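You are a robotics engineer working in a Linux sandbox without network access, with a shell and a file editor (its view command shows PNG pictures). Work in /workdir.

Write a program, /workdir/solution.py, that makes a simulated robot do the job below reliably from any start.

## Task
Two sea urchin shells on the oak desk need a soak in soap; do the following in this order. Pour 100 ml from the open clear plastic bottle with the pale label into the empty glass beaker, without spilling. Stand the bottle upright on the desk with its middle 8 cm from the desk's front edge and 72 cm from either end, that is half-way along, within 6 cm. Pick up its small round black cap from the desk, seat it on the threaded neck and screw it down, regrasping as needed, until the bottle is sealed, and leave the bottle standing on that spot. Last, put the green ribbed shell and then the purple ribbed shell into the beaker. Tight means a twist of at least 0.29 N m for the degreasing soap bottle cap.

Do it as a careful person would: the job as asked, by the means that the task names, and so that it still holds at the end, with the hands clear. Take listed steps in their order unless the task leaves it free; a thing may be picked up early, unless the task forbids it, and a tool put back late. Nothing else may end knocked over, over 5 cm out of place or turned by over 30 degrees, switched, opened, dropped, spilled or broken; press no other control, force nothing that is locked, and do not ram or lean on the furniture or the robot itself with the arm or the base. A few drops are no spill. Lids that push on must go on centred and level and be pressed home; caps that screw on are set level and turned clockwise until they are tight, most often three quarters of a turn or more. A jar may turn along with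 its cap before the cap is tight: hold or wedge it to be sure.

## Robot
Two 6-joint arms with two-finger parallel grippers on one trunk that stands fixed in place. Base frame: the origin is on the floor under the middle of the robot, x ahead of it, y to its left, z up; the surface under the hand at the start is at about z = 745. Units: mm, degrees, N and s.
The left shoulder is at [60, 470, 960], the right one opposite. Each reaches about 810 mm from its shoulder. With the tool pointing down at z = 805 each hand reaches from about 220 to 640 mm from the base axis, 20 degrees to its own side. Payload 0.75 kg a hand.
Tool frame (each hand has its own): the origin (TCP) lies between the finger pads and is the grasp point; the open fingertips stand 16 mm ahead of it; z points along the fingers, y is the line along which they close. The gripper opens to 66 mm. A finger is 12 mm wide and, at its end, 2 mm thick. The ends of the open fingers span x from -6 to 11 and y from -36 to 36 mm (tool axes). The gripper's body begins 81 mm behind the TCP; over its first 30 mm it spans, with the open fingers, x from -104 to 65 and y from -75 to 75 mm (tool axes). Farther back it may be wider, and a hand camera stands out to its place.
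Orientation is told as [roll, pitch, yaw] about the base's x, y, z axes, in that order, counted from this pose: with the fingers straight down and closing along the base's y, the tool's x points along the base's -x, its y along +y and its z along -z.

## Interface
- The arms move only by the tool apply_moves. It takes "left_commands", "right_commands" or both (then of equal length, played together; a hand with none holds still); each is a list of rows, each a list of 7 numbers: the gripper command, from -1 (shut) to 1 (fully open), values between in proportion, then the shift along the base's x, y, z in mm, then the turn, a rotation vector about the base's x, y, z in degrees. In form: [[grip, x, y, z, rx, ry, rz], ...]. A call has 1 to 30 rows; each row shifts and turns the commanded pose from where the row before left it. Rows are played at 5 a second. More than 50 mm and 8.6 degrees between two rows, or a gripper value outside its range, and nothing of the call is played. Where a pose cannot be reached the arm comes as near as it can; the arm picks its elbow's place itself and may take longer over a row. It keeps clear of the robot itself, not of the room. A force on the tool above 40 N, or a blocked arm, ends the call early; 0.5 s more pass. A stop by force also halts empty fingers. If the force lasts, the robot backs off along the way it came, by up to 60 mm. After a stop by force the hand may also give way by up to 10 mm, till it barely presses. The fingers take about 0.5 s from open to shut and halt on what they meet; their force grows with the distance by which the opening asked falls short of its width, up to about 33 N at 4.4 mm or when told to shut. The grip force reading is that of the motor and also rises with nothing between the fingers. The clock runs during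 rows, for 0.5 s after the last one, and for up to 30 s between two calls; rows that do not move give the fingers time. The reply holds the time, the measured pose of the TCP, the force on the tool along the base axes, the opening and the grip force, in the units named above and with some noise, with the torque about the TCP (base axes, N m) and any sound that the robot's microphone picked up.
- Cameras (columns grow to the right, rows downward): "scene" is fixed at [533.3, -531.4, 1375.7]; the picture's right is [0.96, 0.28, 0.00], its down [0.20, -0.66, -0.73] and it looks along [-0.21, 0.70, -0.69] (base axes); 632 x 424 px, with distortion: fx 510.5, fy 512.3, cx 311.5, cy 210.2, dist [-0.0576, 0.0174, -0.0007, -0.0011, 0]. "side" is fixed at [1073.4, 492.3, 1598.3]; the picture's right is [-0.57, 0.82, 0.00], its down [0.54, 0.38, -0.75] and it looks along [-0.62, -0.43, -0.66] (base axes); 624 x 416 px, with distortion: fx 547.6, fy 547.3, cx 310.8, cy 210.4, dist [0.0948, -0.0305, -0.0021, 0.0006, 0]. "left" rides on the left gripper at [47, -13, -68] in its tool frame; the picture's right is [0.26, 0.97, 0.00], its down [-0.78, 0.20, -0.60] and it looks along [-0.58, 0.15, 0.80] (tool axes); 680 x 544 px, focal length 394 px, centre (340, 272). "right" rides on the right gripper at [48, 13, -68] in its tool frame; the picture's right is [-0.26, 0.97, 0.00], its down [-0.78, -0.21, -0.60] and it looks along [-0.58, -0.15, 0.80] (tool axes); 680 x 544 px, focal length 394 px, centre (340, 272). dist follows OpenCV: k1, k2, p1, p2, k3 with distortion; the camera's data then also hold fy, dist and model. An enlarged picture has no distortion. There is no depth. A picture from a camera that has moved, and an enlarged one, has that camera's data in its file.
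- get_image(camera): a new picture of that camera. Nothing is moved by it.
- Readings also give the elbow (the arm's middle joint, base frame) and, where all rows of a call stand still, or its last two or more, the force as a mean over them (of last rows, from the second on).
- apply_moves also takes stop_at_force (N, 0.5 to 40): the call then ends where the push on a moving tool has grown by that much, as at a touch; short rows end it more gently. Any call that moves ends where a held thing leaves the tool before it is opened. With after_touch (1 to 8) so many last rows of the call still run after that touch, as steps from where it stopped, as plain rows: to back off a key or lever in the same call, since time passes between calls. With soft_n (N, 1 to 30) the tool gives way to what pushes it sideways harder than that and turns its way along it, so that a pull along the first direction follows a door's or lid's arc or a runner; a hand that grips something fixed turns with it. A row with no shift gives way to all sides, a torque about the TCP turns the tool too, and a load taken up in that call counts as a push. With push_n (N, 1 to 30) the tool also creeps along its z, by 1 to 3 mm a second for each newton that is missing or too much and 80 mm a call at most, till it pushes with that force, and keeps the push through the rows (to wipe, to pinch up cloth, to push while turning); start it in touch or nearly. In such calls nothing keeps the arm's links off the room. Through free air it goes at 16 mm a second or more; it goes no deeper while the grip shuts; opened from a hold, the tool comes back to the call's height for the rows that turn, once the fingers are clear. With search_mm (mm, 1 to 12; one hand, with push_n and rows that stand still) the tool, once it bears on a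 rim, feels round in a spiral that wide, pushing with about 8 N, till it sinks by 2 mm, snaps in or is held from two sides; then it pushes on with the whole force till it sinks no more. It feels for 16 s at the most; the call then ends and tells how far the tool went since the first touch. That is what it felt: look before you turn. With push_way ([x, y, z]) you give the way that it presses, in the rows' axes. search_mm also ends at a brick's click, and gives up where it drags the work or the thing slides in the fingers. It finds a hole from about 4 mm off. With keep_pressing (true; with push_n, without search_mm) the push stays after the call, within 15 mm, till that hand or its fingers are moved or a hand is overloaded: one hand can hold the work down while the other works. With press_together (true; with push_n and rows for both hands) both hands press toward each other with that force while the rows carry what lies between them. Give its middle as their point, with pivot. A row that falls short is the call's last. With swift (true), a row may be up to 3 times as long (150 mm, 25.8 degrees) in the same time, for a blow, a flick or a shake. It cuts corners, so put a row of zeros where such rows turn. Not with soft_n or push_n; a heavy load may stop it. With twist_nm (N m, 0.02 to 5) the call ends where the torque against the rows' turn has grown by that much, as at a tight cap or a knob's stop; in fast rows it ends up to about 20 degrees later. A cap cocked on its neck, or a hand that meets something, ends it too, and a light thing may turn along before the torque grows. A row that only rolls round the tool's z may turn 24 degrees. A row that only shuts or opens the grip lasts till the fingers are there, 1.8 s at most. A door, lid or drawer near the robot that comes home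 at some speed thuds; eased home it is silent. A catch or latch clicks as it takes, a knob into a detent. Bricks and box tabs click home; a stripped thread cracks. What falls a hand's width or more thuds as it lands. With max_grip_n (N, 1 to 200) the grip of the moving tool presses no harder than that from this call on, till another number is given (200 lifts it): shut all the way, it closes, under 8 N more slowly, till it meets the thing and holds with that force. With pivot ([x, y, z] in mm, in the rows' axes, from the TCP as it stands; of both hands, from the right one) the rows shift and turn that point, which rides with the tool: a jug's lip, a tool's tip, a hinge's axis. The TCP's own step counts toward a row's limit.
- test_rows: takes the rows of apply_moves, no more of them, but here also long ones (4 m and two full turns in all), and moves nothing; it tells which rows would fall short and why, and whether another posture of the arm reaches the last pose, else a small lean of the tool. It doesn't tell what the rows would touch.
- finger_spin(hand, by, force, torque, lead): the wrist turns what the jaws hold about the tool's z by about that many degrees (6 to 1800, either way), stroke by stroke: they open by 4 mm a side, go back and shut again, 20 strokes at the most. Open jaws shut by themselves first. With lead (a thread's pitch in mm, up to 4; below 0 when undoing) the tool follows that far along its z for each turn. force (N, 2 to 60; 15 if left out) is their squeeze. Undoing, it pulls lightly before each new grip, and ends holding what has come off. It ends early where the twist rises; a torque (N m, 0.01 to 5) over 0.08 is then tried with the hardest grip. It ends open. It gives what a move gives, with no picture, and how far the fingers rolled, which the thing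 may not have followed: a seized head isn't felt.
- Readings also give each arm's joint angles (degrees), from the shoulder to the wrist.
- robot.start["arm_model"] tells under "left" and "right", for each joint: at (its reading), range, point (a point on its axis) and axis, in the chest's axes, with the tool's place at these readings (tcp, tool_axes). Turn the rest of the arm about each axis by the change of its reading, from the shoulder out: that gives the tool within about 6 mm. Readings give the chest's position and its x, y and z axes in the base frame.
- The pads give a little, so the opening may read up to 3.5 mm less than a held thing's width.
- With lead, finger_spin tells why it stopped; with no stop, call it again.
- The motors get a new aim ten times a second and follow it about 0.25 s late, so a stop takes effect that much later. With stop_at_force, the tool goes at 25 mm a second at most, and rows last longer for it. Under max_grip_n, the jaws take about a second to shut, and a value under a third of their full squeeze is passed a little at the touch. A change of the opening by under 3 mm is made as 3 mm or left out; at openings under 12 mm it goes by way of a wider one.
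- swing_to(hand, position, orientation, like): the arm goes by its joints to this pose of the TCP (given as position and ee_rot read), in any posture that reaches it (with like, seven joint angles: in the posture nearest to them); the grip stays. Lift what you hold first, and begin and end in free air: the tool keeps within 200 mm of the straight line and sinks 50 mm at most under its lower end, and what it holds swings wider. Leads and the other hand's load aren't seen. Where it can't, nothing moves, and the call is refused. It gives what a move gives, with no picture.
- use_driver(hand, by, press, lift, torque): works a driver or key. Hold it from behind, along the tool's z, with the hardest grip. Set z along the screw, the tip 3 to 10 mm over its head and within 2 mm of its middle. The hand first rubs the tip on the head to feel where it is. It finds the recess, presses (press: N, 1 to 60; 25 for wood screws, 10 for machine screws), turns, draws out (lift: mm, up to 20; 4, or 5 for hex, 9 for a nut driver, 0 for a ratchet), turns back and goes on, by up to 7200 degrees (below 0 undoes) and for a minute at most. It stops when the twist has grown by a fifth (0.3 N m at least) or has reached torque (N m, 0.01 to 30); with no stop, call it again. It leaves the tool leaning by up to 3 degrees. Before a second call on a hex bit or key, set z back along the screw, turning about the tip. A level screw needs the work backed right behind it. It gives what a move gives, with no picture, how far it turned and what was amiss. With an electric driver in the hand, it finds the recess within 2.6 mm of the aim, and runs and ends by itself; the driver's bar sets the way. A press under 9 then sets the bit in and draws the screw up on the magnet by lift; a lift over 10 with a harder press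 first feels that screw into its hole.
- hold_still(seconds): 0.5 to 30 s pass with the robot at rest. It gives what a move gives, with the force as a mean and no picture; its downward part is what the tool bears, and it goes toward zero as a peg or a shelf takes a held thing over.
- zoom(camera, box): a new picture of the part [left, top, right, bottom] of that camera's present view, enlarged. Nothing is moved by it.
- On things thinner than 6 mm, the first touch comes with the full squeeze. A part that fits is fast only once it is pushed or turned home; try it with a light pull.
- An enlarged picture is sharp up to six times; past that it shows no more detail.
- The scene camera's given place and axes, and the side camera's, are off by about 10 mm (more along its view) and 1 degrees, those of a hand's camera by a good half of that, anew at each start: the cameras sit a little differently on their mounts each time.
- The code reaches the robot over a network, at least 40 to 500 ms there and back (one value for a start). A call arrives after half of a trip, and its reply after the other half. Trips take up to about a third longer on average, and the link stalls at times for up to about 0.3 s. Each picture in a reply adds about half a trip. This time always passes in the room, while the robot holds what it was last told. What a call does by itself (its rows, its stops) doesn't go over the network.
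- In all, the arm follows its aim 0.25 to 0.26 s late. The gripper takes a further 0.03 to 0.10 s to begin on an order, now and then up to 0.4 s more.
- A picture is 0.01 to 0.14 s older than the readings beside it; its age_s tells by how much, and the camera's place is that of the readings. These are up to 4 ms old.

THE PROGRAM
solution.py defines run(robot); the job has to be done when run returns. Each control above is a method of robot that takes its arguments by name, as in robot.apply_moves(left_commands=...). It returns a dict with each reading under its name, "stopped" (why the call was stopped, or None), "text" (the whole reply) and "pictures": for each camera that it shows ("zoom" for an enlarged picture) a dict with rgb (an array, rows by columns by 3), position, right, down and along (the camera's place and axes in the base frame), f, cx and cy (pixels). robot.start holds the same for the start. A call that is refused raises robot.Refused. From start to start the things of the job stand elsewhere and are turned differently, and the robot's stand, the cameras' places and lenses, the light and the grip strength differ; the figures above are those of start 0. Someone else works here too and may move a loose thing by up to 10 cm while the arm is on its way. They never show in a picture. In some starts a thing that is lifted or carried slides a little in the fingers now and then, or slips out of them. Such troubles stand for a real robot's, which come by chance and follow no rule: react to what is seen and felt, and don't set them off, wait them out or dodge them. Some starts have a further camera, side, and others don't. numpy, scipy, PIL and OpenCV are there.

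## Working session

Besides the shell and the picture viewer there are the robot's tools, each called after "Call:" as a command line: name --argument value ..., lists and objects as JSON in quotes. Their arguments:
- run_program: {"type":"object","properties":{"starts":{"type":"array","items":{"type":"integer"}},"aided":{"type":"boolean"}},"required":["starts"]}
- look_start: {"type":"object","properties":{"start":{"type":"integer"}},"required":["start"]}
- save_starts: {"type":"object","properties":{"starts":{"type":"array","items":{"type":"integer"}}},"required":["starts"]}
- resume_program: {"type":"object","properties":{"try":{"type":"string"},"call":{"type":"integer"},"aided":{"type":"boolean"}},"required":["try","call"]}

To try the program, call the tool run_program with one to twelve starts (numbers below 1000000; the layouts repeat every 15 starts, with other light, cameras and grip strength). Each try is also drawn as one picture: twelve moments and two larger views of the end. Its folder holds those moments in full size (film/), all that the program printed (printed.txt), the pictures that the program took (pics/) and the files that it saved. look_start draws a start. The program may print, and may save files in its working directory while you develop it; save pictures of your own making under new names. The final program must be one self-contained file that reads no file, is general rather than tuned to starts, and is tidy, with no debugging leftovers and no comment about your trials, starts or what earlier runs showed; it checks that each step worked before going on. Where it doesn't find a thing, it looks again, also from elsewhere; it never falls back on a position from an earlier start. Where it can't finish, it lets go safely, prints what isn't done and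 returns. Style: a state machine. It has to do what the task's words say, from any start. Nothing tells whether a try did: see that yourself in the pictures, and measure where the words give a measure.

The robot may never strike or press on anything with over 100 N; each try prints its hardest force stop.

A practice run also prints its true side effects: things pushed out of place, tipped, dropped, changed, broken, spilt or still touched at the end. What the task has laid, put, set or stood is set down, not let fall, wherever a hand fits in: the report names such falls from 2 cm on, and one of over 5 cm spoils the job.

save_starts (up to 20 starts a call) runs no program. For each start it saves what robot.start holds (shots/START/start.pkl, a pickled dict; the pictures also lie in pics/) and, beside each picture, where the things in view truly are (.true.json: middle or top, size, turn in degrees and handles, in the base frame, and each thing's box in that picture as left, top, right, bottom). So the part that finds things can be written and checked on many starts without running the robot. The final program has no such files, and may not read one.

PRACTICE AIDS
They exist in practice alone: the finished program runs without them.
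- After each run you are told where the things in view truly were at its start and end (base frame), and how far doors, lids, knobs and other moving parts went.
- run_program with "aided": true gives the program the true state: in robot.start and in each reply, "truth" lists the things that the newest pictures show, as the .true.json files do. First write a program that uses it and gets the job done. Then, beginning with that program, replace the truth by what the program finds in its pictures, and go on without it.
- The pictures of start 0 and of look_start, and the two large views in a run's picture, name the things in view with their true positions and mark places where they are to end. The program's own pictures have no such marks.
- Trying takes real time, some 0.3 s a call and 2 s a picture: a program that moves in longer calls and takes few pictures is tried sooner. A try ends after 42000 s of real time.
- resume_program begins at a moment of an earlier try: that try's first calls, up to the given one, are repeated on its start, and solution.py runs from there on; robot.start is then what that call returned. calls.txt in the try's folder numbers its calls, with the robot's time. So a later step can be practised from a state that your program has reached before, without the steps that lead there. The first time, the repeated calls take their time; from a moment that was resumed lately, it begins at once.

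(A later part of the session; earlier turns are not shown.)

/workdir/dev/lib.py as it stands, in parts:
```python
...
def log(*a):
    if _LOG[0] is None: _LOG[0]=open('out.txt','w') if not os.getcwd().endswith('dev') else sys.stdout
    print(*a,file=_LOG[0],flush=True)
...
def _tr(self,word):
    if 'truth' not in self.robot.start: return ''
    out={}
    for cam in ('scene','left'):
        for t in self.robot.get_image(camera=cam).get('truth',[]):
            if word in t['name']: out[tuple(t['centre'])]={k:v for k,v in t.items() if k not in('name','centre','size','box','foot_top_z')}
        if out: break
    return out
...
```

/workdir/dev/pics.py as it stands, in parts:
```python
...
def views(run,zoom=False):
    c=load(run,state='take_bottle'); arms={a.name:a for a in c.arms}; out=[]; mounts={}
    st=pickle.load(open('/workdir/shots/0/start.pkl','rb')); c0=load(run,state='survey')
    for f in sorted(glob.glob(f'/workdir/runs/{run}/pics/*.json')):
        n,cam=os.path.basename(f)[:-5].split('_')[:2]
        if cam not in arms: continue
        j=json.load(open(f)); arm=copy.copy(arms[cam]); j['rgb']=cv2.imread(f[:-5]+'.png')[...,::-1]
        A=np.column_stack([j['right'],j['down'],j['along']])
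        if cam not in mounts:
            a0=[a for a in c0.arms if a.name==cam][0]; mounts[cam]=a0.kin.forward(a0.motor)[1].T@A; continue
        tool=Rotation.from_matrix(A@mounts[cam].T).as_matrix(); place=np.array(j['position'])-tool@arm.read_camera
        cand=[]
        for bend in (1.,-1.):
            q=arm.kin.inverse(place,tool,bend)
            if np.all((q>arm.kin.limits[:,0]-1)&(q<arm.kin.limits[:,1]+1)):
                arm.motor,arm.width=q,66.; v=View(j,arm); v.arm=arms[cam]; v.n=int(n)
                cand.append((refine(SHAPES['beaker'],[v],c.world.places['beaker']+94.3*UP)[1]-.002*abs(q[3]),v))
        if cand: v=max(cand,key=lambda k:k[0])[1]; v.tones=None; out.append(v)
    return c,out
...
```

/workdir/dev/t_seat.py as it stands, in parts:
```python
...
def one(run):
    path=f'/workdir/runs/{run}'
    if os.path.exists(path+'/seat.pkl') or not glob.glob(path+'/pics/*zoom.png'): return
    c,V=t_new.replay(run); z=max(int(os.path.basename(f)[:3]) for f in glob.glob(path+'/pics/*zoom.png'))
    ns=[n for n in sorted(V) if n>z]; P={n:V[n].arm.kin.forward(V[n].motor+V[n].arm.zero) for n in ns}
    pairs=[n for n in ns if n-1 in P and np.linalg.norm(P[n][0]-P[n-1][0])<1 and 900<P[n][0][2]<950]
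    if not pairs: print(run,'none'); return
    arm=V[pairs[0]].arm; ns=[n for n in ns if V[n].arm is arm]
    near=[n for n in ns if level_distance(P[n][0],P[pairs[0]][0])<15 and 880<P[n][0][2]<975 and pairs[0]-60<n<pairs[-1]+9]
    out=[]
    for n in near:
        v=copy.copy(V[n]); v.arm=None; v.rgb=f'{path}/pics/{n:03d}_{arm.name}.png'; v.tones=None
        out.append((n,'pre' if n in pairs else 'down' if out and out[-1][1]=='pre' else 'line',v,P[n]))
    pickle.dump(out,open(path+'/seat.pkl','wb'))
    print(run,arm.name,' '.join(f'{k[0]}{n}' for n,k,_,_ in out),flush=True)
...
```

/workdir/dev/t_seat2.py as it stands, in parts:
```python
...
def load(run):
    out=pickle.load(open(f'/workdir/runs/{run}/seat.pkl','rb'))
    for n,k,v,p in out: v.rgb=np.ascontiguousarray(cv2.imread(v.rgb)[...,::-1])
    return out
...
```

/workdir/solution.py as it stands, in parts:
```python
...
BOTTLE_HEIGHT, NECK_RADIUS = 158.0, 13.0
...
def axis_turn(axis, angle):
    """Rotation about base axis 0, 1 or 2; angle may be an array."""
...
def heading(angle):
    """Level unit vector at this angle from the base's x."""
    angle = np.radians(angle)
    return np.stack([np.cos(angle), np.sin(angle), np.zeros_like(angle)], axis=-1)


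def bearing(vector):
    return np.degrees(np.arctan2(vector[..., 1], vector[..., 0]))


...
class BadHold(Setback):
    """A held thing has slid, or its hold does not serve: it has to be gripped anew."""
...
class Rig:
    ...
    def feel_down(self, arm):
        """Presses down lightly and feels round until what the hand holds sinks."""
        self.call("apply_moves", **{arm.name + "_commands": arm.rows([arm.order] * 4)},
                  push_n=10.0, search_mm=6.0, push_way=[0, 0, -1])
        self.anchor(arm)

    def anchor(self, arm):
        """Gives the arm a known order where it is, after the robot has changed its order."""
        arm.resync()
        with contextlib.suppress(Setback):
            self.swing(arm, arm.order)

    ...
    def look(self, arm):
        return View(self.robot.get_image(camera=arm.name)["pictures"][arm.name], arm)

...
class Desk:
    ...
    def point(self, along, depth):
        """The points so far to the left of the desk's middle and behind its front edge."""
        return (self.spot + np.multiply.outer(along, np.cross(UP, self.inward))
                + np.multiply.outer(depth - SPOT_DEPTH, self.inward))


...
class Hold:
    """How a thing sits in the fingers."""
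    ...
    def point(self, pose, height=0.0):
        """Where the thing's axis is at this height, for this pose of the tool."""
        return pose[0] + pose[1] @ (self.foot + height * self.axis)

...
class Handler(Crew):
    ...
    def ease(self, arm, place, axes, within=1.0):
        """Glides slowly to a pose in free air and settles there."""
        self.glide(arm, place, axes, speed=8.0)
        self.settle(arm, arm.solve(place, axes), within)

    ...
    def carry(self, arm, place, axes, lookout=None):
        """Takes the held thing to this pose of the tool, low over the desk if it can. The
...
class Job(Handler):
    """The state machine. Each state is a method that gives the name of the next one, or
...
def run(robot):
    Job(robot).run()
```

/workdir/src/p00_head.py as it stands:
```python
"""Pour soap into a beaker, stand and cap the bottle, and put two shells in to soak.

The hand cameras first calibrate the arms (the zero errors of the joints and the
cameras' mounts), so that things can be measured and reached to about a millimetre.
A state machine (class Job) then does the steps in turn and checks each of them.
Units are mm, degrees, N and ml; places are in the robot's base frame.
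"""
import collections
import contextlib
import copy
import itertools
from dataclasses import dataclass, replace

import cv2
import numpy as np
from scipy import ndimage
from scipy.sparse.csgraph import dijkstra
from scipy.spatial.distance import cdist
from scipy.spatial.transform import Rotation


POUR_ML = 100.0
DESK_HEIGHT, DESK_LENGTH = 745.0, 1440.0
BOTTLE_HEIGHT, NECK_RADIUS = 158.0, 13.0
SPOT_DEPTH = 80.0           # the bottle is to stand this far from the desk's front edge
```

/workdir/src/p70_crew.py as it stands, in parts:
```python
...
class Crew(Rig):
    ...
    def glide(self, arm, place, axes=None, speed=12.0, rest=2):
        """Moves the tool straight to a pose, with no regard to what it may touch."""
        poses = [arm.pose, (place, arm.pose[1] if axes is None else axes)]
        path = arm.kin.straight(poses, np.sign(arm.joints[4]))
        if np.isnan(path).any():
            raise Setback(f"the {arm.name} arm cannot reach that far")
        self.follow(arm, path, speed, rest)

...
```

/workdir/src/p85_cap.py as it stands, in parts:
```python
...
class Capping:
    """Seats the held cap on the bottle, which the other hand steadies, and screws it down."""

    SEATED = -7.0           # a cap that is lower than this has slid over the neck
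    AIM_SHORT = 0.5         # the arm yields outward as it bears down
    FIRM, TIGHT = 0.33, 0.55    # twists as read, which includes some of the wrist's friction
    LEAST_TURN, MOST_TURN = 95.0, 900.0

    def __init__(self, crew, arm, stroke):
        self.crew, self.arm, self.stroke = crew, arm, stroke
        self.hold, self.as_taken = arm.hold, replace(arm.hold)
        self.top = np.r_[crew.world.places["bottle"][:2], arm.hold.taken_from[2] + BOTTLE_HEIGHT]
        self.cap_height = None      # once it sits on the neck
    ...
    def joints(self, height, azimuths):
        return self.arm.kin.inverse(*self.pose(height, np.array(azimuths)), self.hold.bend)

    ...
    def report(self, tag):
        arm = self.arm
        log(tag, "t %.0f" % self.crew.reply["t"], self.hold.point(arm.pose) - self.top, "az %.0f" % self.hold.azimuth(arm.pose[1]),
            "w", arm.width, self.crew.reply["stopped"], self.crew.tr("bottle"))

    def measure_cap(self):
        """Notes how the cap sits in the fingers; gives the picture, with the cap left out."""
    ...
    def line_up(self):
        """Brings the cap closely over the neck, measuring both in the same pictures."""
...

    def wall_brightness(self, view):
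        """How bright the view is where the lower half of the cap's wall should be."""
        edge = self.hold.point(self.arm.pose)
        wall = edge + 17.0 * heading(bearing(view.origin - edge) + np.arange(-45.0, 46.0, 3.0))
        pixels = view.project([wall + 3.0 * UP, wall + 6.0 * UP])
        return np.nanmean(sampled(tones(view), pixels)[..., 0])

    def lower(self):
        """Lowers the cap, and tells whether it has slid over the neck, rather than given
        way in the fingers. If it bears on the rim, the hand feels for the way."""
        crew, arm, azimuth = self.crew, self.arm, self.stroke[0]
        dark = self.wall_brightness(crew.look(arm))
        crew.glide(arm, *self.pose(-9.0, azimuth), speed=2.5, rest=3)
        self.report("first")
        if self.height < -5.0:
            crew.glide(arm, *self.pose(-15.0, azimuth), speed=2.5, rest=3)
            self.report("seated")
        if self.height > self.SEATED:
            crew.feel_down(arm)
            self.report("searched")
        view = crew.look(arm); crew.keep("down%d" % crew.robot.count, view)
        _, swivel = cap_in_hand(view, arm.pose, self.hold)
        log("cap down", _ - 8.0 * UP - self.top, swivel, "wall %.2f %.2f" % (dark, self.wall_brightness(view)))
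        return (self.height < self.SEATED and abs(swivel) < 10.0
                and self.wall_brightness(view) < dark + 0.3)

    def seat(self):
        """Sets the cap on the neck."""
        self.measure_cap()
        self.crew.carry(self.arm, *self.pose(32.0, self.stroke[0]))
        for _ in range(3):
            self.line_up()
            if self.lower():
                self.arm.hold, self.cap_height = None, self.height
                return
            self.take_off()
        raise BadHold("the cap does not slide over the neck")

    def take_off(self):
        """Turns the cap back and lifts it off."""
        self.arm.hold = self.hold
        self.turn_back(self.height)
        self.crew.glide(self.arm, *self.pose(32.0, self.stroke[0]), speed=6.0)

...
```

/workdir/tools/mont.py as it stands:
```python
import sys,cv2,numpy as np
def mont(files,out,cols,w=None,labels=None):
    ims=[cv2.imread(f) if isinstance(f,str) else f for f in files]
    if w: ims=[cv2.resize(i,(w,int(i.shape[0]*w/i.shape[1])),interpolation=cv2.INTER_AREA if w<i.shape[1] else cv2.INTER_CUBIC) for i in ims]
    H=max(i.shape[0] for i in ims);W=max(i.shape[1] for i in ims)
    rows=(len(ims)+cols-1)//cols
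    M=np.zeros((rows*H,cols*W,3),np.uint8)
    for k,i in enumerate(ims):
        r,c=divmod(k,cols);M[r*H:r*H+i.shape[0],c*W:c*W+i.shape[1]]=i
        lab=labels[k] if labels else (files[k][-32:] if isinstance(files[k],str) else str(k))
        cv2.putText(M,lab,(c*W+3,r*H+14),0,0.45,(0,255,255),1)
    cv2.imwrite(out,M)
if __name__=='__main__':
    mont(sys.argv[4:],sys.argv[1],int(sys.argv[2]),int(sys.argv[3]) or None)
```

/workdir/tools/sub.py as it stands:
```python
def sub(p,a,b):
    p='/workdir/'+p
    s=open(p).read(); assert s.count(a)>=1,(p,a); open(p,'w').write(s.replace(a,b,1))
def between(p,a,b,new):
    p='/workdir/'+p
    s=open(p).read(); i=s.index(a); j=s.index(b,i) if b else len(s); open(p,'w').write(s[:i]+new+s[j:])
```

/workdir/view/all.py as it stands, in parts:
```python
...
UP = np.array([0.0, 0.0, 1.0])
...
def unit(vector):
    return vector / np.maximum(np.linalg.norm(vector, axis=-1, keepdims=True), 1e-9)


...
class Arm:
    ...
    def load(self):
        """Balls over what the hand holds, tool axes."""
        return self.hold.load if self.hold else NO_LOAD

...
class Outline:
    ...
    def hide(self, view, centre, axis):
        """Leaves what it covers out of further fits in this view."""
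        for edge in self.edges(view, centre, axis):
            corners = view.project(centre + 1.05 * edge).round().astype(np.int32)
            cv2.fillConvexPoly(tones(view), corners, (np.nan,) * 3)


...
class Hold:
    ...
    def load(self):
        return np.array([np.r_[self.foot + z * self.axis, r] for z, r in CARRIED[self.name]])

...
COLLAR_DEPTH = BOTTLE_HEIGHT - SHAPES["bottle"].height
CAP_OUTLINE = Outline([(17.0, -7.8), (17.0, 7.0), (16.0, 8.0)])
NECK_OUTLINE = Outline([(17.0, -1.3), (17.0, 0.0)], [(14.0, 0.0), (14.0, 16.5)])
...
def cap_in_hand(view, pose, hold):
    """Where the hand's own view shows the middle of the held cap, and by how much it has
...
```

```bash
cd /workdir/dev; sed -n 636,665p ../view/all.py; sed -n 815,832p ../view/all.py; rm ../runs/*/seat.pkl; sed -i 's/v.arm=None; /v.width=32.5; /' t_seat.py; timeout 400 python t_seat.py >/dev/null 2>&1; timeout 570 python t_seat2.py 2>&1 | tail -70
```

```text
# Cross-sections of a finger of the open gripper: z, x from and to, y from and to.
FINGER = [(16, -2, 8, 33, 35), (0, -9, 11, 33, 42), (-30, -21, 17, 36, 54),
          (-50, -28, 26, 38, 60), (-66, -21, 19, 38, 60)]


def unhidden(view):
    """Mask of the pixels that the hand's own fingers do not hide."""
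    mask = np.ones(view.rgb.shape[:2], np.uint8)
    place, axes = view.arm.kin.forward(view.motor + view.arm.zero)
    corners = np.array([(x, y + view.width / 2.0 - 33.0, z + 1.0) for z, x0, x1, y0, y1 in FINGER
                        for x in (x0 - 1, x1 + 1) for y in (y0 - 1, y1 + 1)])
    for side in (1, -1):
        local = (place + (corners * [1, side, 1]) @ axes.T - view.origin) @ view.axes
        pixels = local[:, :2] / np.maximum(local[:, 2:], 5.0) * view.focal + view.centre
        cv2.fillConvexPoly(mask, cv2.convexHull(pixels.astype(np.int32)), 0)
    return mask > 0


def tones(view):
    """Log brightness, log red/green and log blue/green; NaN behind the fingers."""
    if view.tones is None:
        logs = np.log(cv2.GaussianBlur(view.rgb.astype(np.float32), (0, 0), 0.7) + 8.0)
        red, green, blue = np.moveaxis(logs, -1, 0)
        view.tones = np.dstack([0.4 * red + 0.45 * green + 0.15 * blue, red - green, blue - green])
        view.tones[~unhidden(view)] = np.nan
    return view.tones


def sampled(image, pixels):
    """The image at these pixels (an array of rows of them); NaN outside it."""

def refine(shape, views, centre, axis=UP, free=LEVEL, spans=None):
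    """Shifts the shape along the free directions until it fits the views best. Gives its
    place, how well it fits (up to 1), and how many whole outlines of it were in sight."""
    steps = np.column_stack(grid(*[np.linspace(-1.0, 1.0, 9)] * len(free))) @ free
    for span in spans or shape.spans:
        guesses = centre + span * steps
        scores = np.hstack([shape.contrast(*(
            shape.shade(sampled(tones(view), view.project(guesses[:, None] + probe)))
            for probe in shape.probes(view, centre, axis, span))) for view in views])
        seen = np.sum(~np.isnan(scores), axis=1)
        fit = np.nansum(scores, axis=1) / (seen + 4.0)
        centre = guesses[fit.argmax()]
    return centre, fit.max(), seen[fit.argmax()] / 48.0


def shell_profile(radius, height):
    lift = np.radians(np.arange(-60.0, 91.0, 15.0))
036100 [-1.2 0.4] [-0.7 0. ] => read [ -0.1 -0.6 -12.3] seen [ 0.1 0.1 -9.9] sw0 f0.81 |
036101 [-0.3 -0.2] [-1. -0.3] => read [ 0.4 0.1 -9.5] seen [ 0.7 0.3 -9.8] sw0 f0.91 |
036102 [-1. -0.5] [-0.7 -0.3] => read [ 0.1 -0.2 -9.7] seen [ 0.3 0.1 -9.8] sw0 f0.88 |
036103 [ 0.6 -0.4] [-0.4 0.2] => read [ 1.3 0.7 -8.5] seen [ 0.1 -0.1 -10.6] sw0 f0.76 |
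036104 [ 0.5 -1. ] [-0.4 0.2] => read [ 1. -0.1 -9.3] seen [ 0.2 0. -10.5] sw2 f0.84 |
036105 [0. 1.4] [-0.7 0.1] => read [ 0.6 -0.4 -10. ] seen [ 0.2 0.2 -9.7] sw0 f0.88 |
036106 [1.9 1.9] [-1.7 0.5] [-0.9 -0.4] => read [ 3.9 1. -8.6] seen [-1.8 -0.4 -6.3] sw25 f0.78 | [1.4 0.9] [ 0.7 -0.1] [-1.2 -0.8] [-0.1 0.1] => read [ 0.4 0.5 -10.7] seen [-0. 0.6 -9.3] sw0 f0.80 |
036109 [-0.7 -0.2] [-0.1 0.1] => read [ 2.3 0.7 -10.2] seen [ 0.8 0.3 -11.2] sw2 f0.83 |
036111 [-0.2 -0.7] [-0.3 -0.1] => read [ 1.3 -0.2 -9.9] seen [ 0.1 0.2 -9.7] sw0 f0.92 |
03697 [-1.1 -2.1] [-0.2 -0.3] [-1.4 0.4] [-0.7 0.6] => read [ 0.1 0.4 -11. ] seen [ 0. -0. -9.7] sw-5 f0.84 |
03698 [-0.3 -0.2] [0.2 0.5] => read [ 1.3 0.5 -9.5] seen [ 0.1 -0.2 -10. ] sw-2 f0.80 |
03699 [-1.1 -0. ] [ 0.1 -0. ] [-1. -0.1] => read [-1.2 -0.2 -7.9] seen [-0.6 -0.5 -8.6] sw0 f0.86 |
038112 [-0.5 -0.5] [1.4 0.5] [1.1 0.8] [-1.5 -1.4] => read [ 0.9 -0.3 -12.2] seen [ 0.8 -0. -10.9] sw0 f0.82 |
038113 [-0.7 1. ] [-0.1 0.7] [-0.6 -0.4] => read [ 1. 0.8 -10.4] seen [ 0.5 0.2 -11.4] sw0 f0.83 |
038114 [-0.4 1. ] [-0.7 -0. ] => read [ 1.7 0.6 -9.5] seen [ 0.5 0. -10.3] sw0 f0.87 |
038115 [-1.1 -0.6] [-0.5 -0.6] => read [ 1.5 1.4 -10.5] seen [ -0.2 -0.1 -10.1] sw2 f0.83 |
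038116 [ 1.6 -0.5] [-1. 0.4] => read [ 2.3 0.2 -9.1] seen [-0.9 0. -9. ] sw2 f0.90 |
038117 [-0.6 0.9] [-0.7 -0.9] [-0.6 1.3] [-1.8 0.5] => read [ 1.2 -0.5 -10.2] seen [ 0.4 0.4 -9.6] sw0 f0.89 |
038118 [-0.8 -0.2] [ 0.3 -0.1] [-0.9 0.5] [-0.1 0.1] => read [ 0.8 0.2 -8.9] seen [ 0.4 0. -10.2] sw0 f0.80 |
038119 [-0.7 -1.2] [ 0. -0.5] [-0.7 0.4] => read [ 1.1 -0.1 -9.9] seen [ 0.2 -0. -10.5] sw0 f0.82 |
038120 [-1.9 0.4] [-0.7 -1. ] [-1.3 -0. ] => read [ 0.1 -0.2 -8.8] seen [-0.5 0. -9. ] sw0 f0.88 |
038121 [-1.3 -0.4] [-0.9 0.2] [1. 0.8] [-0.5 0. ] => read [ 2.6 1.3 -9.5] seen [ 0.7 0.1 -11.1] sw-2 f0.83 |
038123 [-1.5 1.2] [-0.7 0. ] => read [ 1.7 0.7 -8.4] seen [ 0. -0.1 -9.8] sw2 f0.81 |
038126 [ 1.8 -1.3] [-1.2 -0.7] [-1.3 0.3] => read [ 0.2 -0.4 -9.8] seen [-0.3 0.1 -9.6] sw0 f0.89 |
039116 [-2.2 -0.3] [0.3 0.1] => read [ 1.3 0.4 -9.5] seen [ 0.9 0.1 -10.2] sw0 f0.93 |
039122 [-0.4 -0.6] [-0.6 -0.8] [ 1.1 -0.5] [-1. -0.8] => read [ 0.7 -0.8 -8.4] seen [-2. -0.1 -6.3] sw2 f0.86 |
039124 [-1.8 -1.7] [ 0.4 -0.5] [-2.1 0.5] [-0.5 -0. ] => read [ 1. 1.1 -9.1] seen [-0.7 -0.3 -8.9] sw0 f0.85 |
039125 [-1.2 0.2] [-2.1 -0.5] [-0.6 -0.2] => read [ 1.6 0.6 -10.5] seen [ 0.6 0.1 -12.2] sw0 f0.78 |
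039127 [-0.1 0. ] [-0.8 0.3] => read [ 1.2 0.4 -10.1] seen [ 0.2 -0.1 -10.9] sw0 f0.84 |
039128 [-1. -1.3] [-0.6 0.1] => read [ 1.9 0.8 -8.6] seen [-0.6 -0.3 -9.1] sw0 f0.80 |
039129 [-1.5 0.5] [-0.4 1.9] [-1. 0.8] [-0.7 1.2] => read [ 1.5 0.6 -10.6] seen [ 0.7 0.1 -11.1] sw2 f0.85 |
039130 [-1.2 1.3] [ 0.3 -0.4] [1.5 0.4] [ 0.2 -0.8] => read [ 0.9 0.5 -10.8] seen [ 0.3 0.2 -10.8] sw2 f0.82 |
039131 [-0.8 1.2] [-0.9 -0. ] => read [ 1.3 -0.3 -9.3] seen [ 0.7 0.1 -10.1] sw0 f0.92 |
039132 [-0.5 0.5] => read [ 0.1 0.5 -12.7] seen [-0.3 0.2 -9.3] sw2 f0.91 |
039133 [0.5 0.2] [-0.1 1.1] [-0.5 -0.4] => read [ 1.2 0.4 -7.8] seen [ 0.2 -0.1 -9.5] sw-2 f0.81 |
039135 [0.6 0.9] [-0.7 0. ] => read [ 0.5 -0.2 -9.9] seen [-0.2 0.1 -9.5] sw0 f0.86 |
040134 [1.5 0.9] [-0.3 0.8] [-1. 0.2] [-0.7 -0.1] => read [ 1.9 0.6 -8.9] seen [ 1.1 0.2 -11.1] sw-2 f0.79 |
040136 [0.2 0.1] [-1.1 0.3] [-0.5 -1. ] [-1.3 -0.5] => read [ 0.9 0.4 -10.2] seen [ 0.6 0.2 -11.6] sw0 f0.78 |
040138 [-0.2 2.3] [-0.7 -0.3] => read [ 1. 1.1 -10.5] seen [ 0. -0.2 -10.4] sw0 f0.83 |
040139 [1.1 0.4] [1.2 0.7] => read [ 3.3 2.7 -10.2] seen [-2.9 -1.4 -5.6] sw0 f0.82 |
040140 [-1.9 -2.1] [-1.8 0.6] [-0.9 0.2] [-0.3 1.1] => read [ 1.4 1. -13.2] seen [ 0.2 -0.1 -10.7] sw0 f0.84 |
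040141 [ 0.7 -1.1] [0. 0.3] => read [ 1. 0. -11.] seen [ 0.8 0.2 -10.2] sw0 f0.91 |
040142 [-1.1 -0.1] [-0.3 0. ] => read [ 1.5 0.8 -9.8] seen [-0.6 0.1 -8.8] sw0 f0.83 |
040143 [0.1 2.2] [0.5 0.2] [-0.2 -0.2] => read [ 5.7 0.7 -7.6] seen [ 6.1 1. -10.6] sw25 f0.72 | [1.9 1. ] [0.7 0.2] [-0.2 -0.7] [-0.2 0.6] => read [ 1.5 0.9 -9.9] seen [-0.5 -0.3 -8.9] sw2 f0.82 |
040146 [-1.3 -1. ] [0. 0.2] => read [ 2.3 -0.1 -9.3] seen [-0.4 0.1 -9.6] sw2 f0.90 |
040148 [-0.1 -1.3] [-0.8 0. ] => read [ 1.7 0.7 -8.7] seen [-0.3 -0.1 -9.5] sw0 f0.81 |
043145 [-2.2 0.8] [ 1.4 -0.6] [-0.2 0.3] => read [ 2.4 0.8 -9.2] seen [ 0.5 0.1 -10.9] sw0 f0.79 |
043147 [-3.7 0.9] [0.3 0.3] [ 1.2 -0.9] [ 0.1 -0.2] => read [-0.1 -0.8 -9.4] seen [-0.2 0.2 -9.4] sw0 f0.90 |
043149 [-1.4 -0.6] [-0.5 -0.3] => read [ 1.2 -0.3 -11.3] seen [-0.3 -0. -8.7] sw-2 f0.80 |
043150 [ 0.7 -0.2] [ 0.2 -0.3] [-0.7 0.4] => read [ 0. -0.3 -9.1] seen [-0.5 0.1 -9.3] sw0 f0.88 |
043151 [-1.3 -0.7] [-1.4 -0.5] [-0.3 0.5] => read [ -0.5 0.7 -12.6] seen [-0.7 -0.2 -8.7] sw0 f0.84 |
043152 [-2.4 0.4] [ 0.2 -0.5] [-1.4 0.3] [-0.1 0.7] => read [ 5.9 -3.1 -11.8] seen [-1. -0.2 -7.3] sw-2 f0.83 |
043153 [-0.8 1.7] [-0.4 0.2] => read [ 0.1 -0.3 -10. ] seen [ 0.2 -0. -10.6] sw0 f0.83 |
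043154 [-0.4 1.2] [-0.7 -0.9] [-0.5 -0.2] => read [ 0.4 0.3 -9.7] seen [ -0. -0.1 -10.4] sw2 f0.80 |
043156 [ 0.7 -0.3] [ 0.6 -0.2] [-0.1 -0.6] [-0.3 -0.1] => read [ 1.2 0.2 -10.1] seen [ -0.1 0.1 -10. ] sw2 f0.90 |
043159 [-1.8 -0.2] [-0.2 -0.3] => read [ 1.9 0.8 -9.6] seen [ 0.2 0.1 -9.6] sw0 f0.86 |
043161 [-0.8 -0.6] [0.6 0.3] [-1.3 -0.2] [ 0.1 -0.1] => read [ 4.3 -1.8 -2.6] seen [ 1.3 -2.8 -0.5] sw5 f0.83 | [ 1.6 -1.9] [0.5 0.7] [ 0.8 -0.6] => read [ 7.6 -1.6 -8.3] seen [ 1.8 6.5 -20.7] sw2 f0.33 |
043163 [ 2.4 -0.8] [-0.3 -0.3] => read [ 0.3 0.5 -10.1] seen [-0.3 -0.2 -9.9] sw2 f0.84 |
```

```bash
cd /workdir/dev; cat > t_seat3.py <<'E'
import lib
from lib import *
np.set_printoptions(precision=2,suppress=True,linewidth=170)
D=pickle.load(open('/tmp/downs.pkl','rb'))
def seated(v,pose,hold):
    v.tones=None
    m,sw=cap_in_hand(v,pose,hold); CAP_OUTLINE.hide(v,m,UP)
    exp=m-(8+COLLAR_DEPTH-9.8)*UP
    col,fit=NECK_OUTLINE.fit(v,exp,UP,6.)
    return sw,fit,np.linalg.norm(np.cross(col-exp,unit(exp-v.origin)))
def one(k):
    run,n,v,pose,hold,top,az,pre=D[k]
    return seated(v,pose,hold),seated(*pre,hold)
from multiprocessing import Pool
with Pool(2) as p: R=p.map(one,range(len(D)))
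bad={('036_start106',327),('040_start143',347),('043_start161',332),('043_start161',354)}
G=np.array([r[0] for r,d in zip(R,D) if d[:2] not in bad]); N=np.array([r[1] for r in R])
print('good fit',np.sort(G[:,1])[:6],'off',np.sort(G[:,2])[-6:])
print('bad',[np.array(r[0]) for r,d in zip(R,D) if d[:2] in bad])
print('hover',N[np.argsort(-N[:,1])[:8]].tolist() and N[np.argsort(-N[:,1])[:8]], 'near',N[N[:,2]<3.5])
E
python t_seat3.py; cd ../runs; python ../tools/mont.py /tmp/d.png 3 560 036_start106/pics/327_left.png 040_start143/pics/347_left.png 043_start161/pics/332_left.png 043_start152/pics/366_left.png 040_start139/pics/329_left.png 039_start122/pics/345_left.png
```

```text
good fit [0.76 0.78 0.79 0.79 0.79 0.8 ] off [0.6  0.69 0.78 0.82 0.91 1.21]
bad [array([25.  ,  0.79,  2.81]), array([25.  ,  0.72,  6.64]), array([5.  , 0.84, 9.16]), array([2.  , 0.38, 7.93])]
hover [[ 0.    0.88  7.27]
 [ 0.    0.86 10.23]
 [ 0.    0.86  6.02]
 [ 0.    0.82 10.  ]
 [ 0.    0.81 10.68]
 [ 0.    0.8  10.45]
 [ 0.    0.8   7.65]
 [ 0.    0.79 10.9 ]] near []
```

View /tmp/d.png

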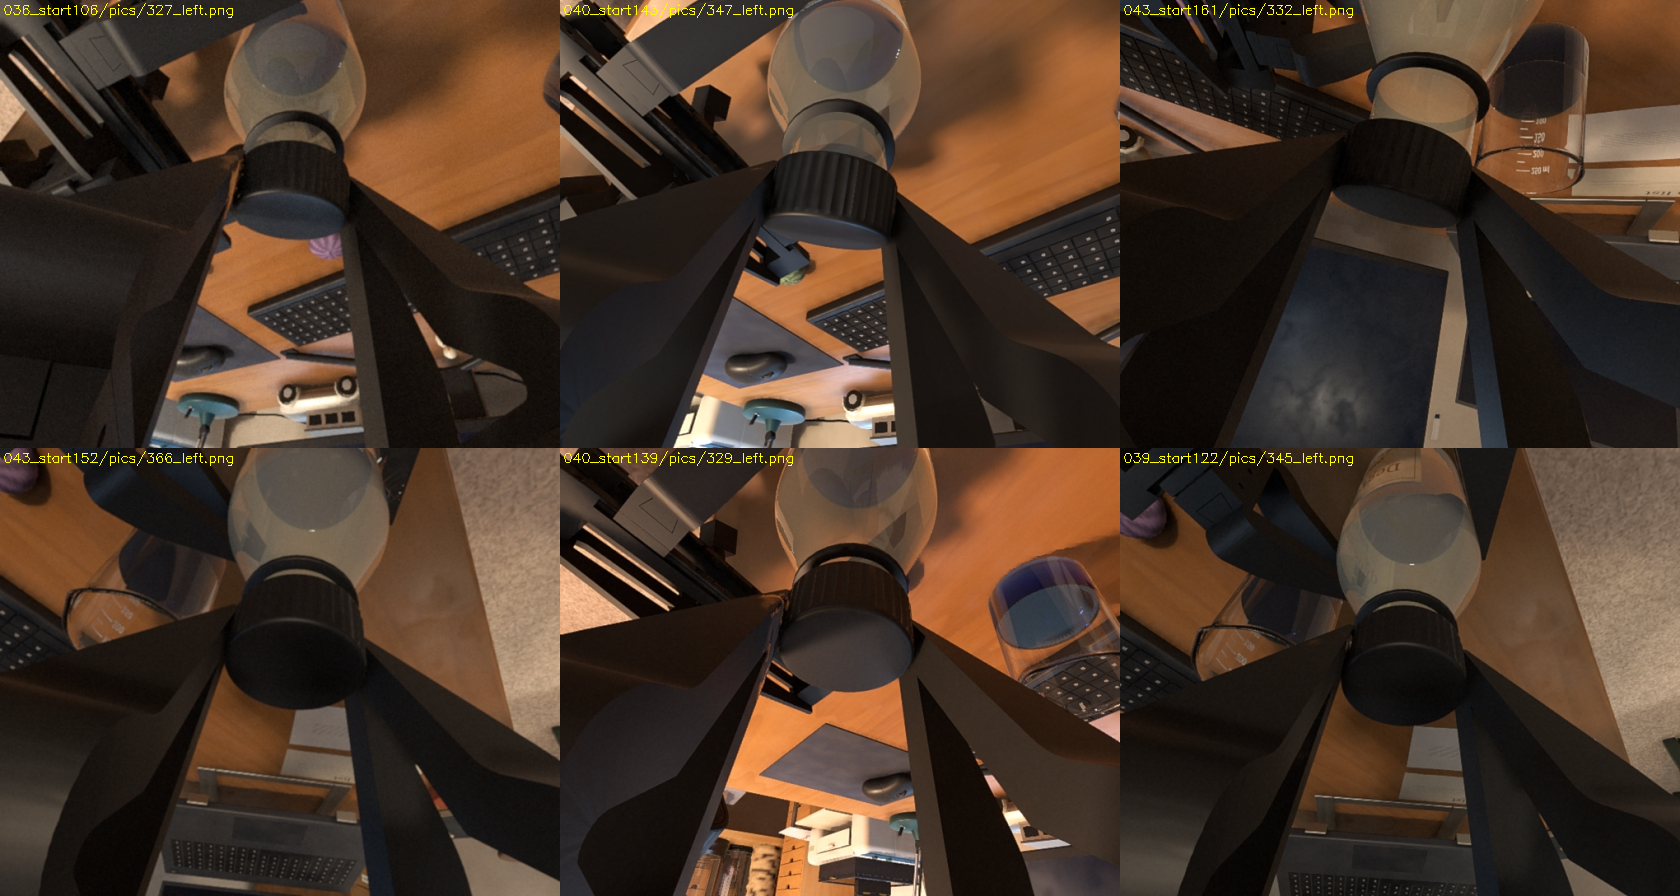

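```bash
cd /workdir && cat > /tmp/e4.py <<'E'
from sub import sub
C='src/p85_cap.py'
s=open(C).read()
a=s.index('    def wall_brightness(self, view):'); b=s.index('    def take_off(self):')
s=s[:a]+'''    def lower(self):
        """Lowers the cap. If it bears on the rim, the hand feels for the way."""
        crew, arm, azimuth = self.crew, self.arm, self.stroke[0]
        crew.glide(arm, *self.pose(-9.0, azimuth), speed=2.5, rest=3)
        self.report("first")
        if self.height < -5.0:
            crew.glide(arm, *self.pose(-15.0, azimuth), speed=2.5, rest=3)
            self.report("seated")
        if self.height > self.SEATED:
            crew.feel_down(arm)
            self.report("searched")

    def is_seated(self):
        """Whether the cap has slid over the neck, rather than given way in the fingers:
        then the picture shows it level, and close over the bottle's collar."""
        view = self.crew.look(self.arm)
        middle, swivel = cap_in_hand(view, self.arm.pose, self.hold)
        CAP_OUTLINE.hide(view, middle, UP)
        expected = middle - self.OVER_COLLAR * UP
        collar, fit = NECK_OUTLINE.fit(view, expected, UP, 6.0)
        off = np.linalg.norm(np.cross(collar - expected, unit(expected - view.origin)))
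        log("cap down", swivel, "%.2f %.1f" % (fit, off))
        return self.height < self.SEATED and abs(swivel) < 10.0 and fit > 0.5 and off < 2.5

    def seat(self):
        """Sets the cap on the neck."""
        self.measure_cap()
        self.crew.carry(self.arm, *self.pose(32.0, self.stroke[0]))
        self.line_up()
        self.lower()
        if not self.is_seated():
            self.take_off()
            raise BadHold("the cap does not slide over the neck")
        self.arm.hold, self.cap_height = None, self.height

'''+s[b:]
s=s.replace('''    AIM_SHORT = 0.5 ''','''    OVER_COLLAR = 14.7      # then its middle is so far over the collar
    AIM_SHORT = 0.5 ''')
open(C,'w').write(s)
E
PYTHONPATH=tools python /tmp/e4.py; grep -n "BOTTLE_HEIGHT =" src/*.py; grep -n "def glide" -A12 src/p70_crew.py; cat dev/lib.py | head -30
cat > dev/x_seat.py <<'E'
"""writes an experiment solution.py: repeated seating from a resumed moment. usage: run trials"""
import sys,subprocess
from lib import *
run=sys.argv[1]
out=pickle.load(open(f'/workdir/runs/{run}/seat.pkl','rb')); arm=out[0][2].arm
subprocess.run('cd /workdir && python tools/build.py /tmp/x.py >/dev/null',shell=True)
s=open('/tmp/x.py').read()
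s=s.replace('    Job(robot).run()',f'''    pictures = {{}}
    for name in ("left", "right"):
        pictures.update(robot.get_image(camera=name)["pictures"])
    robot.start["pictures"] = pictures
    np.set_printoptions(precision=1, suppress=True)
    job = Job(robot); arm = job.arms[{int(arm.name=="right")}]
    arm.zero, arm.mount, arm.grip = np.array({arm.zero.tolist()}), np.array({arm.mount.tolist()}), -1.0
    place, axes = arm.pose; az = bearing(axes[:, 1]) - 90; up = axis_turn(2, -az) @ axes
    arm.hold = Hold("cap", up, np.array([2., 0, 11]) - 8 * (UP @ up), np.sign(arm.joints[4]))
    foot = arm.hold.point(arm.pose) - (32 + BOTTLE_HEIGHT) * UP
    arm.hold.taken_from = job.world.places["bottle"] = foot
    job.anchor(arm)
    c = Capping(job, arm, az - np.arange(0., 61, 10)); F = axis_turn(2, az)
    job.ease(arm, *c.pose(32., az))
    def seen():
        view = job.look(arm); m, sw = cap_in_hand(view, arm.pose, c.hold); CAP_OUTLINE.hide(view, m, UP)
        col, fit = NECK_OUTLINE.fit(view, c.top - COLLAR_DEPTH * UP, UP, 6.0)
        return "%s s%d" % ((m - 8 * UP - col - COLLAR_DEPTH * UP) @ F, sw)
    def read(): return (c.hold.point(arm.pose) - c.top - c.AIM_SHORT * heading(az)) @ F
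'''+open(sys.argv[2]).read())
open('/workdir/solution.py','w').write(s)
n=sum(1 for f in glob.glob(f'/workdir/runs/{run}/pics/*.json') if 0<int(os.path.basename(f)[:3])<=out[0][0])
print([l for l in open(f'/workdir/runs/{run}/calls.txt') if 'get_image' in l or 'zoom' in l][n-1])
E
cat > /tmp/body1.py <<'E'
    for k in range(16):
        c.AIM_SHORT = (0.5, 1.3)[k % 2]; c.as_taken = replace(c.hold)
        c.line_up(); a = read()
        job.glide(arm, *c.pose(-9.0, az), speed=2.5, rest=3)
        print(" ".join(f"{c.AIM_SHORT} over {a} down {read()} seen {seen()}".split()))
        c.take_off()
E
cd dev && python x_seat.py 043_start161 /tmp/body1.py
```

```text
47:    def glide(self, arm, place, axes=None, speed=12.0, rest=2):
48-        """Moves the tool straight to a pose, with no regard to what it may touch."""
49-        poses = [arm.pose, (place, arm.pose[1] if axes is None else axes)]
50-        path = arm.kin.straight(poses, np.sign(arm.joints[4]))
51-        if np.isnan(path).any():
52-            raise Setback(f"the {arm.name} arm cannot reach that far")
53-        self.follow(arm, path, speed, rest)
54-
55-    def look_at(self, arm, target, distances, elevations, ignore=(), unlike=(), crowd=None):
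56-        """A picture of target from a near vantage, away from those of the views in unlike."""
57-        joints, eyes = self.world.vantages(arm, target, distances, elevations, ignore, crowd)
58-        cost = (joint_distance(joints, arm.joints) + 0.5 * np.linalg.norm(eyes - target, axis=1)
59-                + 400.0 * (0.8 - unit(eyes - target)[:, 2]).clip(0.0)
import glob,pickle,sys,os
exec(compile(''.join(open(f).read() for f in sorted(glob.glob('/workdir/src/p*.py'))),'/workdir/view/all.py','exec'))
open('/workdir/view/all.py','w').write(''.join(open(f).read() for f in sorted(glob.glob('/workdir/src/p*.py'))))
np.set_printoptions(suppress=True,linewidth=200,precision=2)

import warnings; warnings.simplefilter('ignore')
sys.path.insert(0,'/workdir/tools')
from mont import mont
LAY={0:(-135,(488,92),(459,-39),(625,99),(566,170),(450,-164),(523,-81)),1:(-90,(380,210),(397,89),(510,349),(380,320),(506,-53),(555,114)),2:(-135,(488,92),(430,-4),(547,20),(566,170),(349,-168),(503,-81)),3:(-90,(330,210),(419,256),(510,262),(330,320),(444,22),(445,124)),4:(-90,(380,160),(449,250),(534,135),(380,270),(458,-26),(425,85)),5:(-90,(380,160),(373,69),(525,296),(380,270),(463,88),(518,150)),6:(-135,(488,21),(439,-120),(601,-107),(566,99),(438,-282),(522,-185)),7:(-90,(380,210),(393,246),(525,279),(380,320),(475,21),(554,42)),8:(-90,(380,160),(431,148),(541,299),(380,270),(528,-48),(463,44)),9:(-90,(430,160),(496,107),(587,247),(430,270),(471,0),(546,-20)),10:(-90,(330,210),(390,48),(433,253),(330,320),(487,0),(428,143)),11:(-135,(382,-85),(427,-188),(521,-63),(460,-7),(337,-248),(418,-291)),12:(-135,(488,21),(392,-66),(606,-68),(566,99),(405,-285),(535,-176)),13:(-90,(330,160),(384,169),(501,187),(330,270),(433,-16),(511,99)),14:(-90,(330,210),(323,75),(461,258),(330,320),(420,58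),(497,110))}
NAMES=['goal','bottle','beaker','cap','green shell','purple shell']
def true_xy(s,name): return np.array(LAY[s%15][1+NAMES.index(name)],float)
def load_cal(s):
    arms,V,*_=pickle.load(open(f'/workdir/runs/006_start{s}/cal.pkl','rb'))
    for v in V: v.place()
    return arms,V
def fake_world(s):
    st=pickle.load(open(f'/workdir/shots/{s%15}/start.pkl','rb'))
    arms=[Arm(n,st) for n in ('left','right')]
    for a in arms: a.motor=a.home.copy()
    w=World(arms)
    w.places={n:np.r_[true_xy(s,n),745.] for n in NAMES[1:]}
    w.desk=Desk(np.r_[true_xy(s,'goal'),745.],heading(LAY[s%15][0]+90.))
    return arms,w
_LOG=[None]
def log(*a):
    if _LOG[0] is None: _LOG[0]=open('out.txt','w') if not os.getcwd().endswith('dev') else sys.stdout
    print(*a,file=_LOG[0],flush=True)
def load_run(path):
    key,arms,world,views,pairs,cov=pickle.load(open(path,'rb'))
    for v in views: v.tones=None
259 590.2 s get_image
```

Call:
resume_program --try "043_start161" --call 259

```text
start 161: the program ran to its end; ended at 1017 s after 284 calls; force stops 0; side effects: soap bottle is still touched; soap bottle/cap is still touched; picture: runs/044_start161/film.png
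truly, at the start (base frame, mm): degreasing soap bottle middle [427.0, -188.0, 824.0], turned -167.0 degrees; lab beaker middle [521.0, -63.0, 792.0], turned 96.0 degrees; desk top top [566.0, -269.0, 745.0], turned -135.0 degrees; sea urchin shell middle [337.0, -248.0, 757.0], turned -33.0 degrees; sea urchin shell middle [418.0, -291.0, 757.0], turned -135.0 degrees; degreasing soap bottle cap middle [460.0, -7.0, 753.0], turned -135.0 degrees; wide monitor middle [678.0, -508.0, 981.0], turned -135.0 degrees; keyboard middle [552.0, -332.0, 753.0], turned -134.0 degrees
truly, at the end (base frame, mm): degreasing soap bottle middle [373.0, -82.0, 824.0], turned -142.0 degrees; lab beaker middle [521.0, -63.0, 792.0], turned 96.0 degrees; desk top top [566.0, -269.0, 745.0], turned -135.0 degrees; sea urchin shell middle [337.0, -248.0, 757.0], turned -33.0 degrees; sea urchin shell middle [418.0, -291.0, 757.0], turned -135.0 degrees; degreasing soap bottle cap middle [371.0, -81.0, 945.0], turned -107.0 degrees; folded invoice middle [629.0, 85.0, 745.0], its own corners [[569.0, 186.0, 745.0], [595.0, -28.0, 745.0], [690.0, -16.0, 745.0], [663.0, 197.0, 745.0]], 100% lying open; keyboard middle [552.0, -332.0, 753.0], turned -134.0 degrees; leaflet middle [739.0, 88.0, 745.0], its own corners [[688.0, 184.0, 745.0], [705.0, -15.0, 745.0], [790.0, -8.0, 745.0], [773.0, 192.0, 745.0]], 100% lying open
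truly, parts that move: wide monitor power button slides from 0 (shut) to 3 (open) mm: -0 at the start, -0 to -0 on the way, -0 at the end; desk lamp shade turns from -10 (shut) to 45 (open) degrees: -0 at the start, -0 to -0 on the way, -0 at the end; earbud case lid turns from 0 (shut) to 110 (open) degrees: -0 at the start, -0 to -0 on the way, -0 at the end; laptop power button slides from 0 (shut) to 3 (open) mm: -0 at the start, -0 to -0 on the way, -0 at the end
0.5 over [-0.1 0.1 5.3] down [-0.3 -0.1 -9.3] seen [-0.6 0.1 -9.2] s0
1.3 over [ 0.1 -0.3 6. ] down [ 1.5 -1.2 0.1] seen [ 1.5 -0.9 -0.7] s0
0.5 over [-0.5 -0.2 4.6] down [ 1.3 -2. -0. ] seen [ 0.1 -1.9 0.4] s2
1.3 over [-1.2 0.4 4.7] down [ 1. -0.8 -0.4] seen [ 0.2 -1.1 -0.7] s0
0.5 over [-0.5 0.2 3.3] down [ 0.3 -0.5 -6.7] seen [ 0. -0.5 -6.4] s0
1.3 over [-1.2 -0.5 3.4] down [-1.3 0.5 -9. ] seen [-0.9 0.1 -8.9] s0
0.5 over [-0.4 0.5 4. ] down [ 0. 0.6 -8.6] seen [-1. 0.3 -7.8] s0
1.3 over [-1. -0.3 3.8] down [-1. 0.3 -9.1] seen [-0.9 0.2 -8.9] s-2
0.5 over [-0.5 0.2 4.5] down [-0.4 -0.1 -6.1] seen [-1. -0.1 -5.9] s0
1.3 over [-1.5 0.1 3.4] down [-1.5 0.3 -9.2] seen [-1.4 0.1 -8.5] s-2
0.5 over [-0.9 -0.1 2.6] down [ 4. -2.2 -0.3] seen [ 1. -1.4 -0.1] s0
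1.3 over [-1.4 0.2 4.1] down [-1.3 -0.5 -8.8] seen [-2.1 -0.1 -7.8] s0
0.5 over [-0.5 0.5 4.8] down [ 0.6 -0.3 -7.6] seen [-0.7 0.4 -7.7] s0
1.3 over [-1.2 -0.4 3.7] down [ 2.1 -1.2 -1.2] seen [-1.3 -0.9 -0.3] s0
0.5 over [-0.6 0.1 3.4] down [ 2.5 -1.5 -0.1] seen [-0.2 -1.3 0.3] s2
1.3 over [-1. -0.3 3.1] down [ 1. -1. -0.5] seen [-0.4 -0.8 -0.7] s0
```

```bash
cd /workdir && grep -n "BOTTLE_HEIGHT" src/p00_head.py
```

```text
24:BOTTLE_HEIGHT, NECK_RADIUS = 158.0, 13.0
```

```bash
cd /workdir && cp /tmp/v7.py solution.py && cat > /tmp/e5.py <<'E'
from sub import sub
C='src/p85_cap.py'
s=open(C).read()
a=s.index('    def lower(self):'); b=s.index('    def is_seated(self):')
s=s[:a]+'''    def lower(self):
        """Lowers the cap over the neck. Each time that it meets the rim it is lined up anew,
        since a light touch does not shift it in the fingers; at last the hand feels its way."""
        crew, arm, azimuth = self.crew, self.arm, self.stroke[0]
        for _ in range(5):
            self.line_up()
            crew.glide(arm, *self.pose(-9.0, azimuth), speed=2.5, rest=3)
            self.report("first")
            if self.height < -5.0:
                crew.glide(arm, *self.pose(-15.0, azimuth), speed=2.5, rest=3)
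                self.report("seated")
                break
        if self.height > self.SEATED:
            crew.feel_down(arm)
            self.report("searched")

'''+s[b:]
s=s.replace("        self.line_up()\n        self.lower()\n","        self.lower()\n").replace('OVER_COLLAR = 14.7','OVER_COLLAR = 14.2')
open(C,'w').write(s)
E
PYTHONPATH=tools python /tmp/e5.py; sed -n 55,75p src/p70_crew.py; sed -n '/def spot(/,$p' src/p70_crew.py; cd runs/043_start145; F=$(ls pics/*.png | tail -4); python ../../tools/mont.py /tmp/i.png 4 480 $F
```

```text
    def look_at(self, arm, target, distances, elevations, ignore=(), unlike=(), crowd=None):
        """A picture of target from a near vantage, away from those of the views in unlike."""
        joints, eyes = self.world.vantages(arm, target, distances, elevations, ignore, crowd)
        cost = (joint_distance(joints, arm.joints) + 0.5 * np.linalg.norm(eyes - target, axis=1)
                + 400.0 * (0.8 - unit(eyes - target)[:, 2]).clip(0.0)
                + 3.0 * (BENT_ELBOW - joints[:, 2]).clip(0.0))
        for view in unlike:
            likeness = unit(eyes - target) @ unit(view.origin - target)
            cost += np.interp(likeness, (0.6, 0.95, 1.0), (0.0, 100.0, 400.0))
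        return self.look_from(arm, joints[np.argsort(cost)[:4]])

    def look_from(self, arm, postures):
        """A picture from the first of these postures that the arm can get to, or None."""
        for joints in postures:
            path = self.world.route(arm, joints)
            if path is not None:
                self.follow(arm, path, rest=4)
                arm.learn()
                return self.look(arm)
        return None

    def spot(self, name, views, foot_z, area=WORK_AREA, free=LEVEL):
        """Where the views show the thing standing at this height, or None."""
        shape, best, found = self.shapes[name], 0.0, None
        for rough, score in scan(shape, views, *area, foot_z + shape.height):
            centre, fit, seen = refine(shape, views, rough, free=free)
            log("spot", name, len(views), centre, "%.2f %.2f %.1f" % (score, fit, seen))
            if (fit > (shape.least_fit if seen > 1.5 else shape.sure_fit) and seen > 0.7
                    and score * fit > best and self.world.plausible(name, centre)):
                best, found = score * fit, centre - shape.height * UP
        return found

    def find_things(self):
        """Looks for all things in the survey's pictures, and notes the desk's height."""
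        world, views = self.world, self.calibration.views[:2 * len(SURVEY)]
        for name in SHAPES:
            foot = self.spot(name, views, world.top, free=np.eye(3))
            if foot is not None:
                world.places[name] = foot
                world.top = np.median([foot[2] for foot in world.places.values()])
        if not world.places:
            raise Setback("none of the things was found")

    def search(self, name, busy=()):
        """Looks for the thing from higher up: round its last place, then all over the desk."""
        world, views = self.world, []
        last = world.places.get(name)
        tour = [] if last is None else [(last, around(last, 160.0))] * 3
        tour += [(world.desk.point(along, depth), WORK_AREA) for depth in (200.0, 110.0, 280.0)
                 for along in (40.0, -120.0, 200.0, -280.0)]
        for target, area in tour:
            for arm in self.nearest_first(target):
                view = None if arm in busy else self.look_at(arm, target, *FAR_SIGHTS, (name,),
                                                             views[-2:])
                if view:
                    views.append(view)
                    self.park(arm)
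                    for some in (views[-1:], views[-3:]):
                        foot = self.spot(name, some, world.top, area)
                        if foot is not None:
                            world.places[name] = foot
                            return True
                    break
        return False

    def measure(self, name, foot, arm, sights=CLOSE_SIGHTS, crowd=None):
        """Where this arm's camera sees the thing that should be at foot (None if it does
        not), and the last picture that it took."""
        shape, views, found = self.shapes[name], [], None
        centre = foot + shape.height * UP
        while found is None and len(views) < 3:
            view = self.look_at(arm, centre, *sights, (name,), views, crowd)
            if view is None:
                raise Setback(f"the {arm.name} hand gets no sight of the {name}")
            if np.linalg.norm(view.origin - centre) > 250.0:
                close = self.zoom(view, centre + circle(shape.radius + 30.0, 8))
                found = self.spot(name, [close], foot[2], around(foot, 15.0))
                if found is not None:
                    return found, close
            views.append(view)
            found = self.spot(name, [view], foot[2], around(foot, 130.0))
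            if found is None and len(views) > 1:
                found = self.spot(name, views, foot[2], around(foot, 130.0))
        return found, views[-1]

    def locate(self, name, arm):
        """Notes the thing's place as this arm's camera sees it, and gives the picture."""
        noted = self.world.places[name]
        foot, view = self.measure(name, noted, arm)
        if foot is None:
            raise Missing(name)
        self.world.places[name] = foot
        if level_distance(foot, noted) > 20.0:
            raise Setback(f"the {name} has been moved")
        return view

    def find_desk(self):
        """Finds the front edge, then looks along it until an end of it is clear."""
        things = np.array(list(self.world.places.values()))
        views = self.calibration.views
        point, inward = front_edge(views, things, self.world.top)
        self.world.desk = Desk(point + SPOT_DEPTH * inward, inward)
        along = np.cross(UP, inward)
        point = point + along * ((things.mean(axis=0) - point) @ along)
        for out in (750.0, -750.0, 880.0, -880.0, 620.0, -620.0):
            target = point + out * along
            arm = self.nearest_first(target)[0]
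            view = self.look_at(arm, target, (430, 520, 610, 700), (42, 50, 60, 75))
            if view:
                views.append(view)
                self.park(arm)
                middle, sure = edge_middle(views, point, inward)
                log("desk", out, middle + SPOT_DEPTH * inward, sure)
                if sure:
                    self.world.desk.spot = middle + SPOT_DEPTH * inward
                    return
        raise Setback("the ends of the desk were not found")
```

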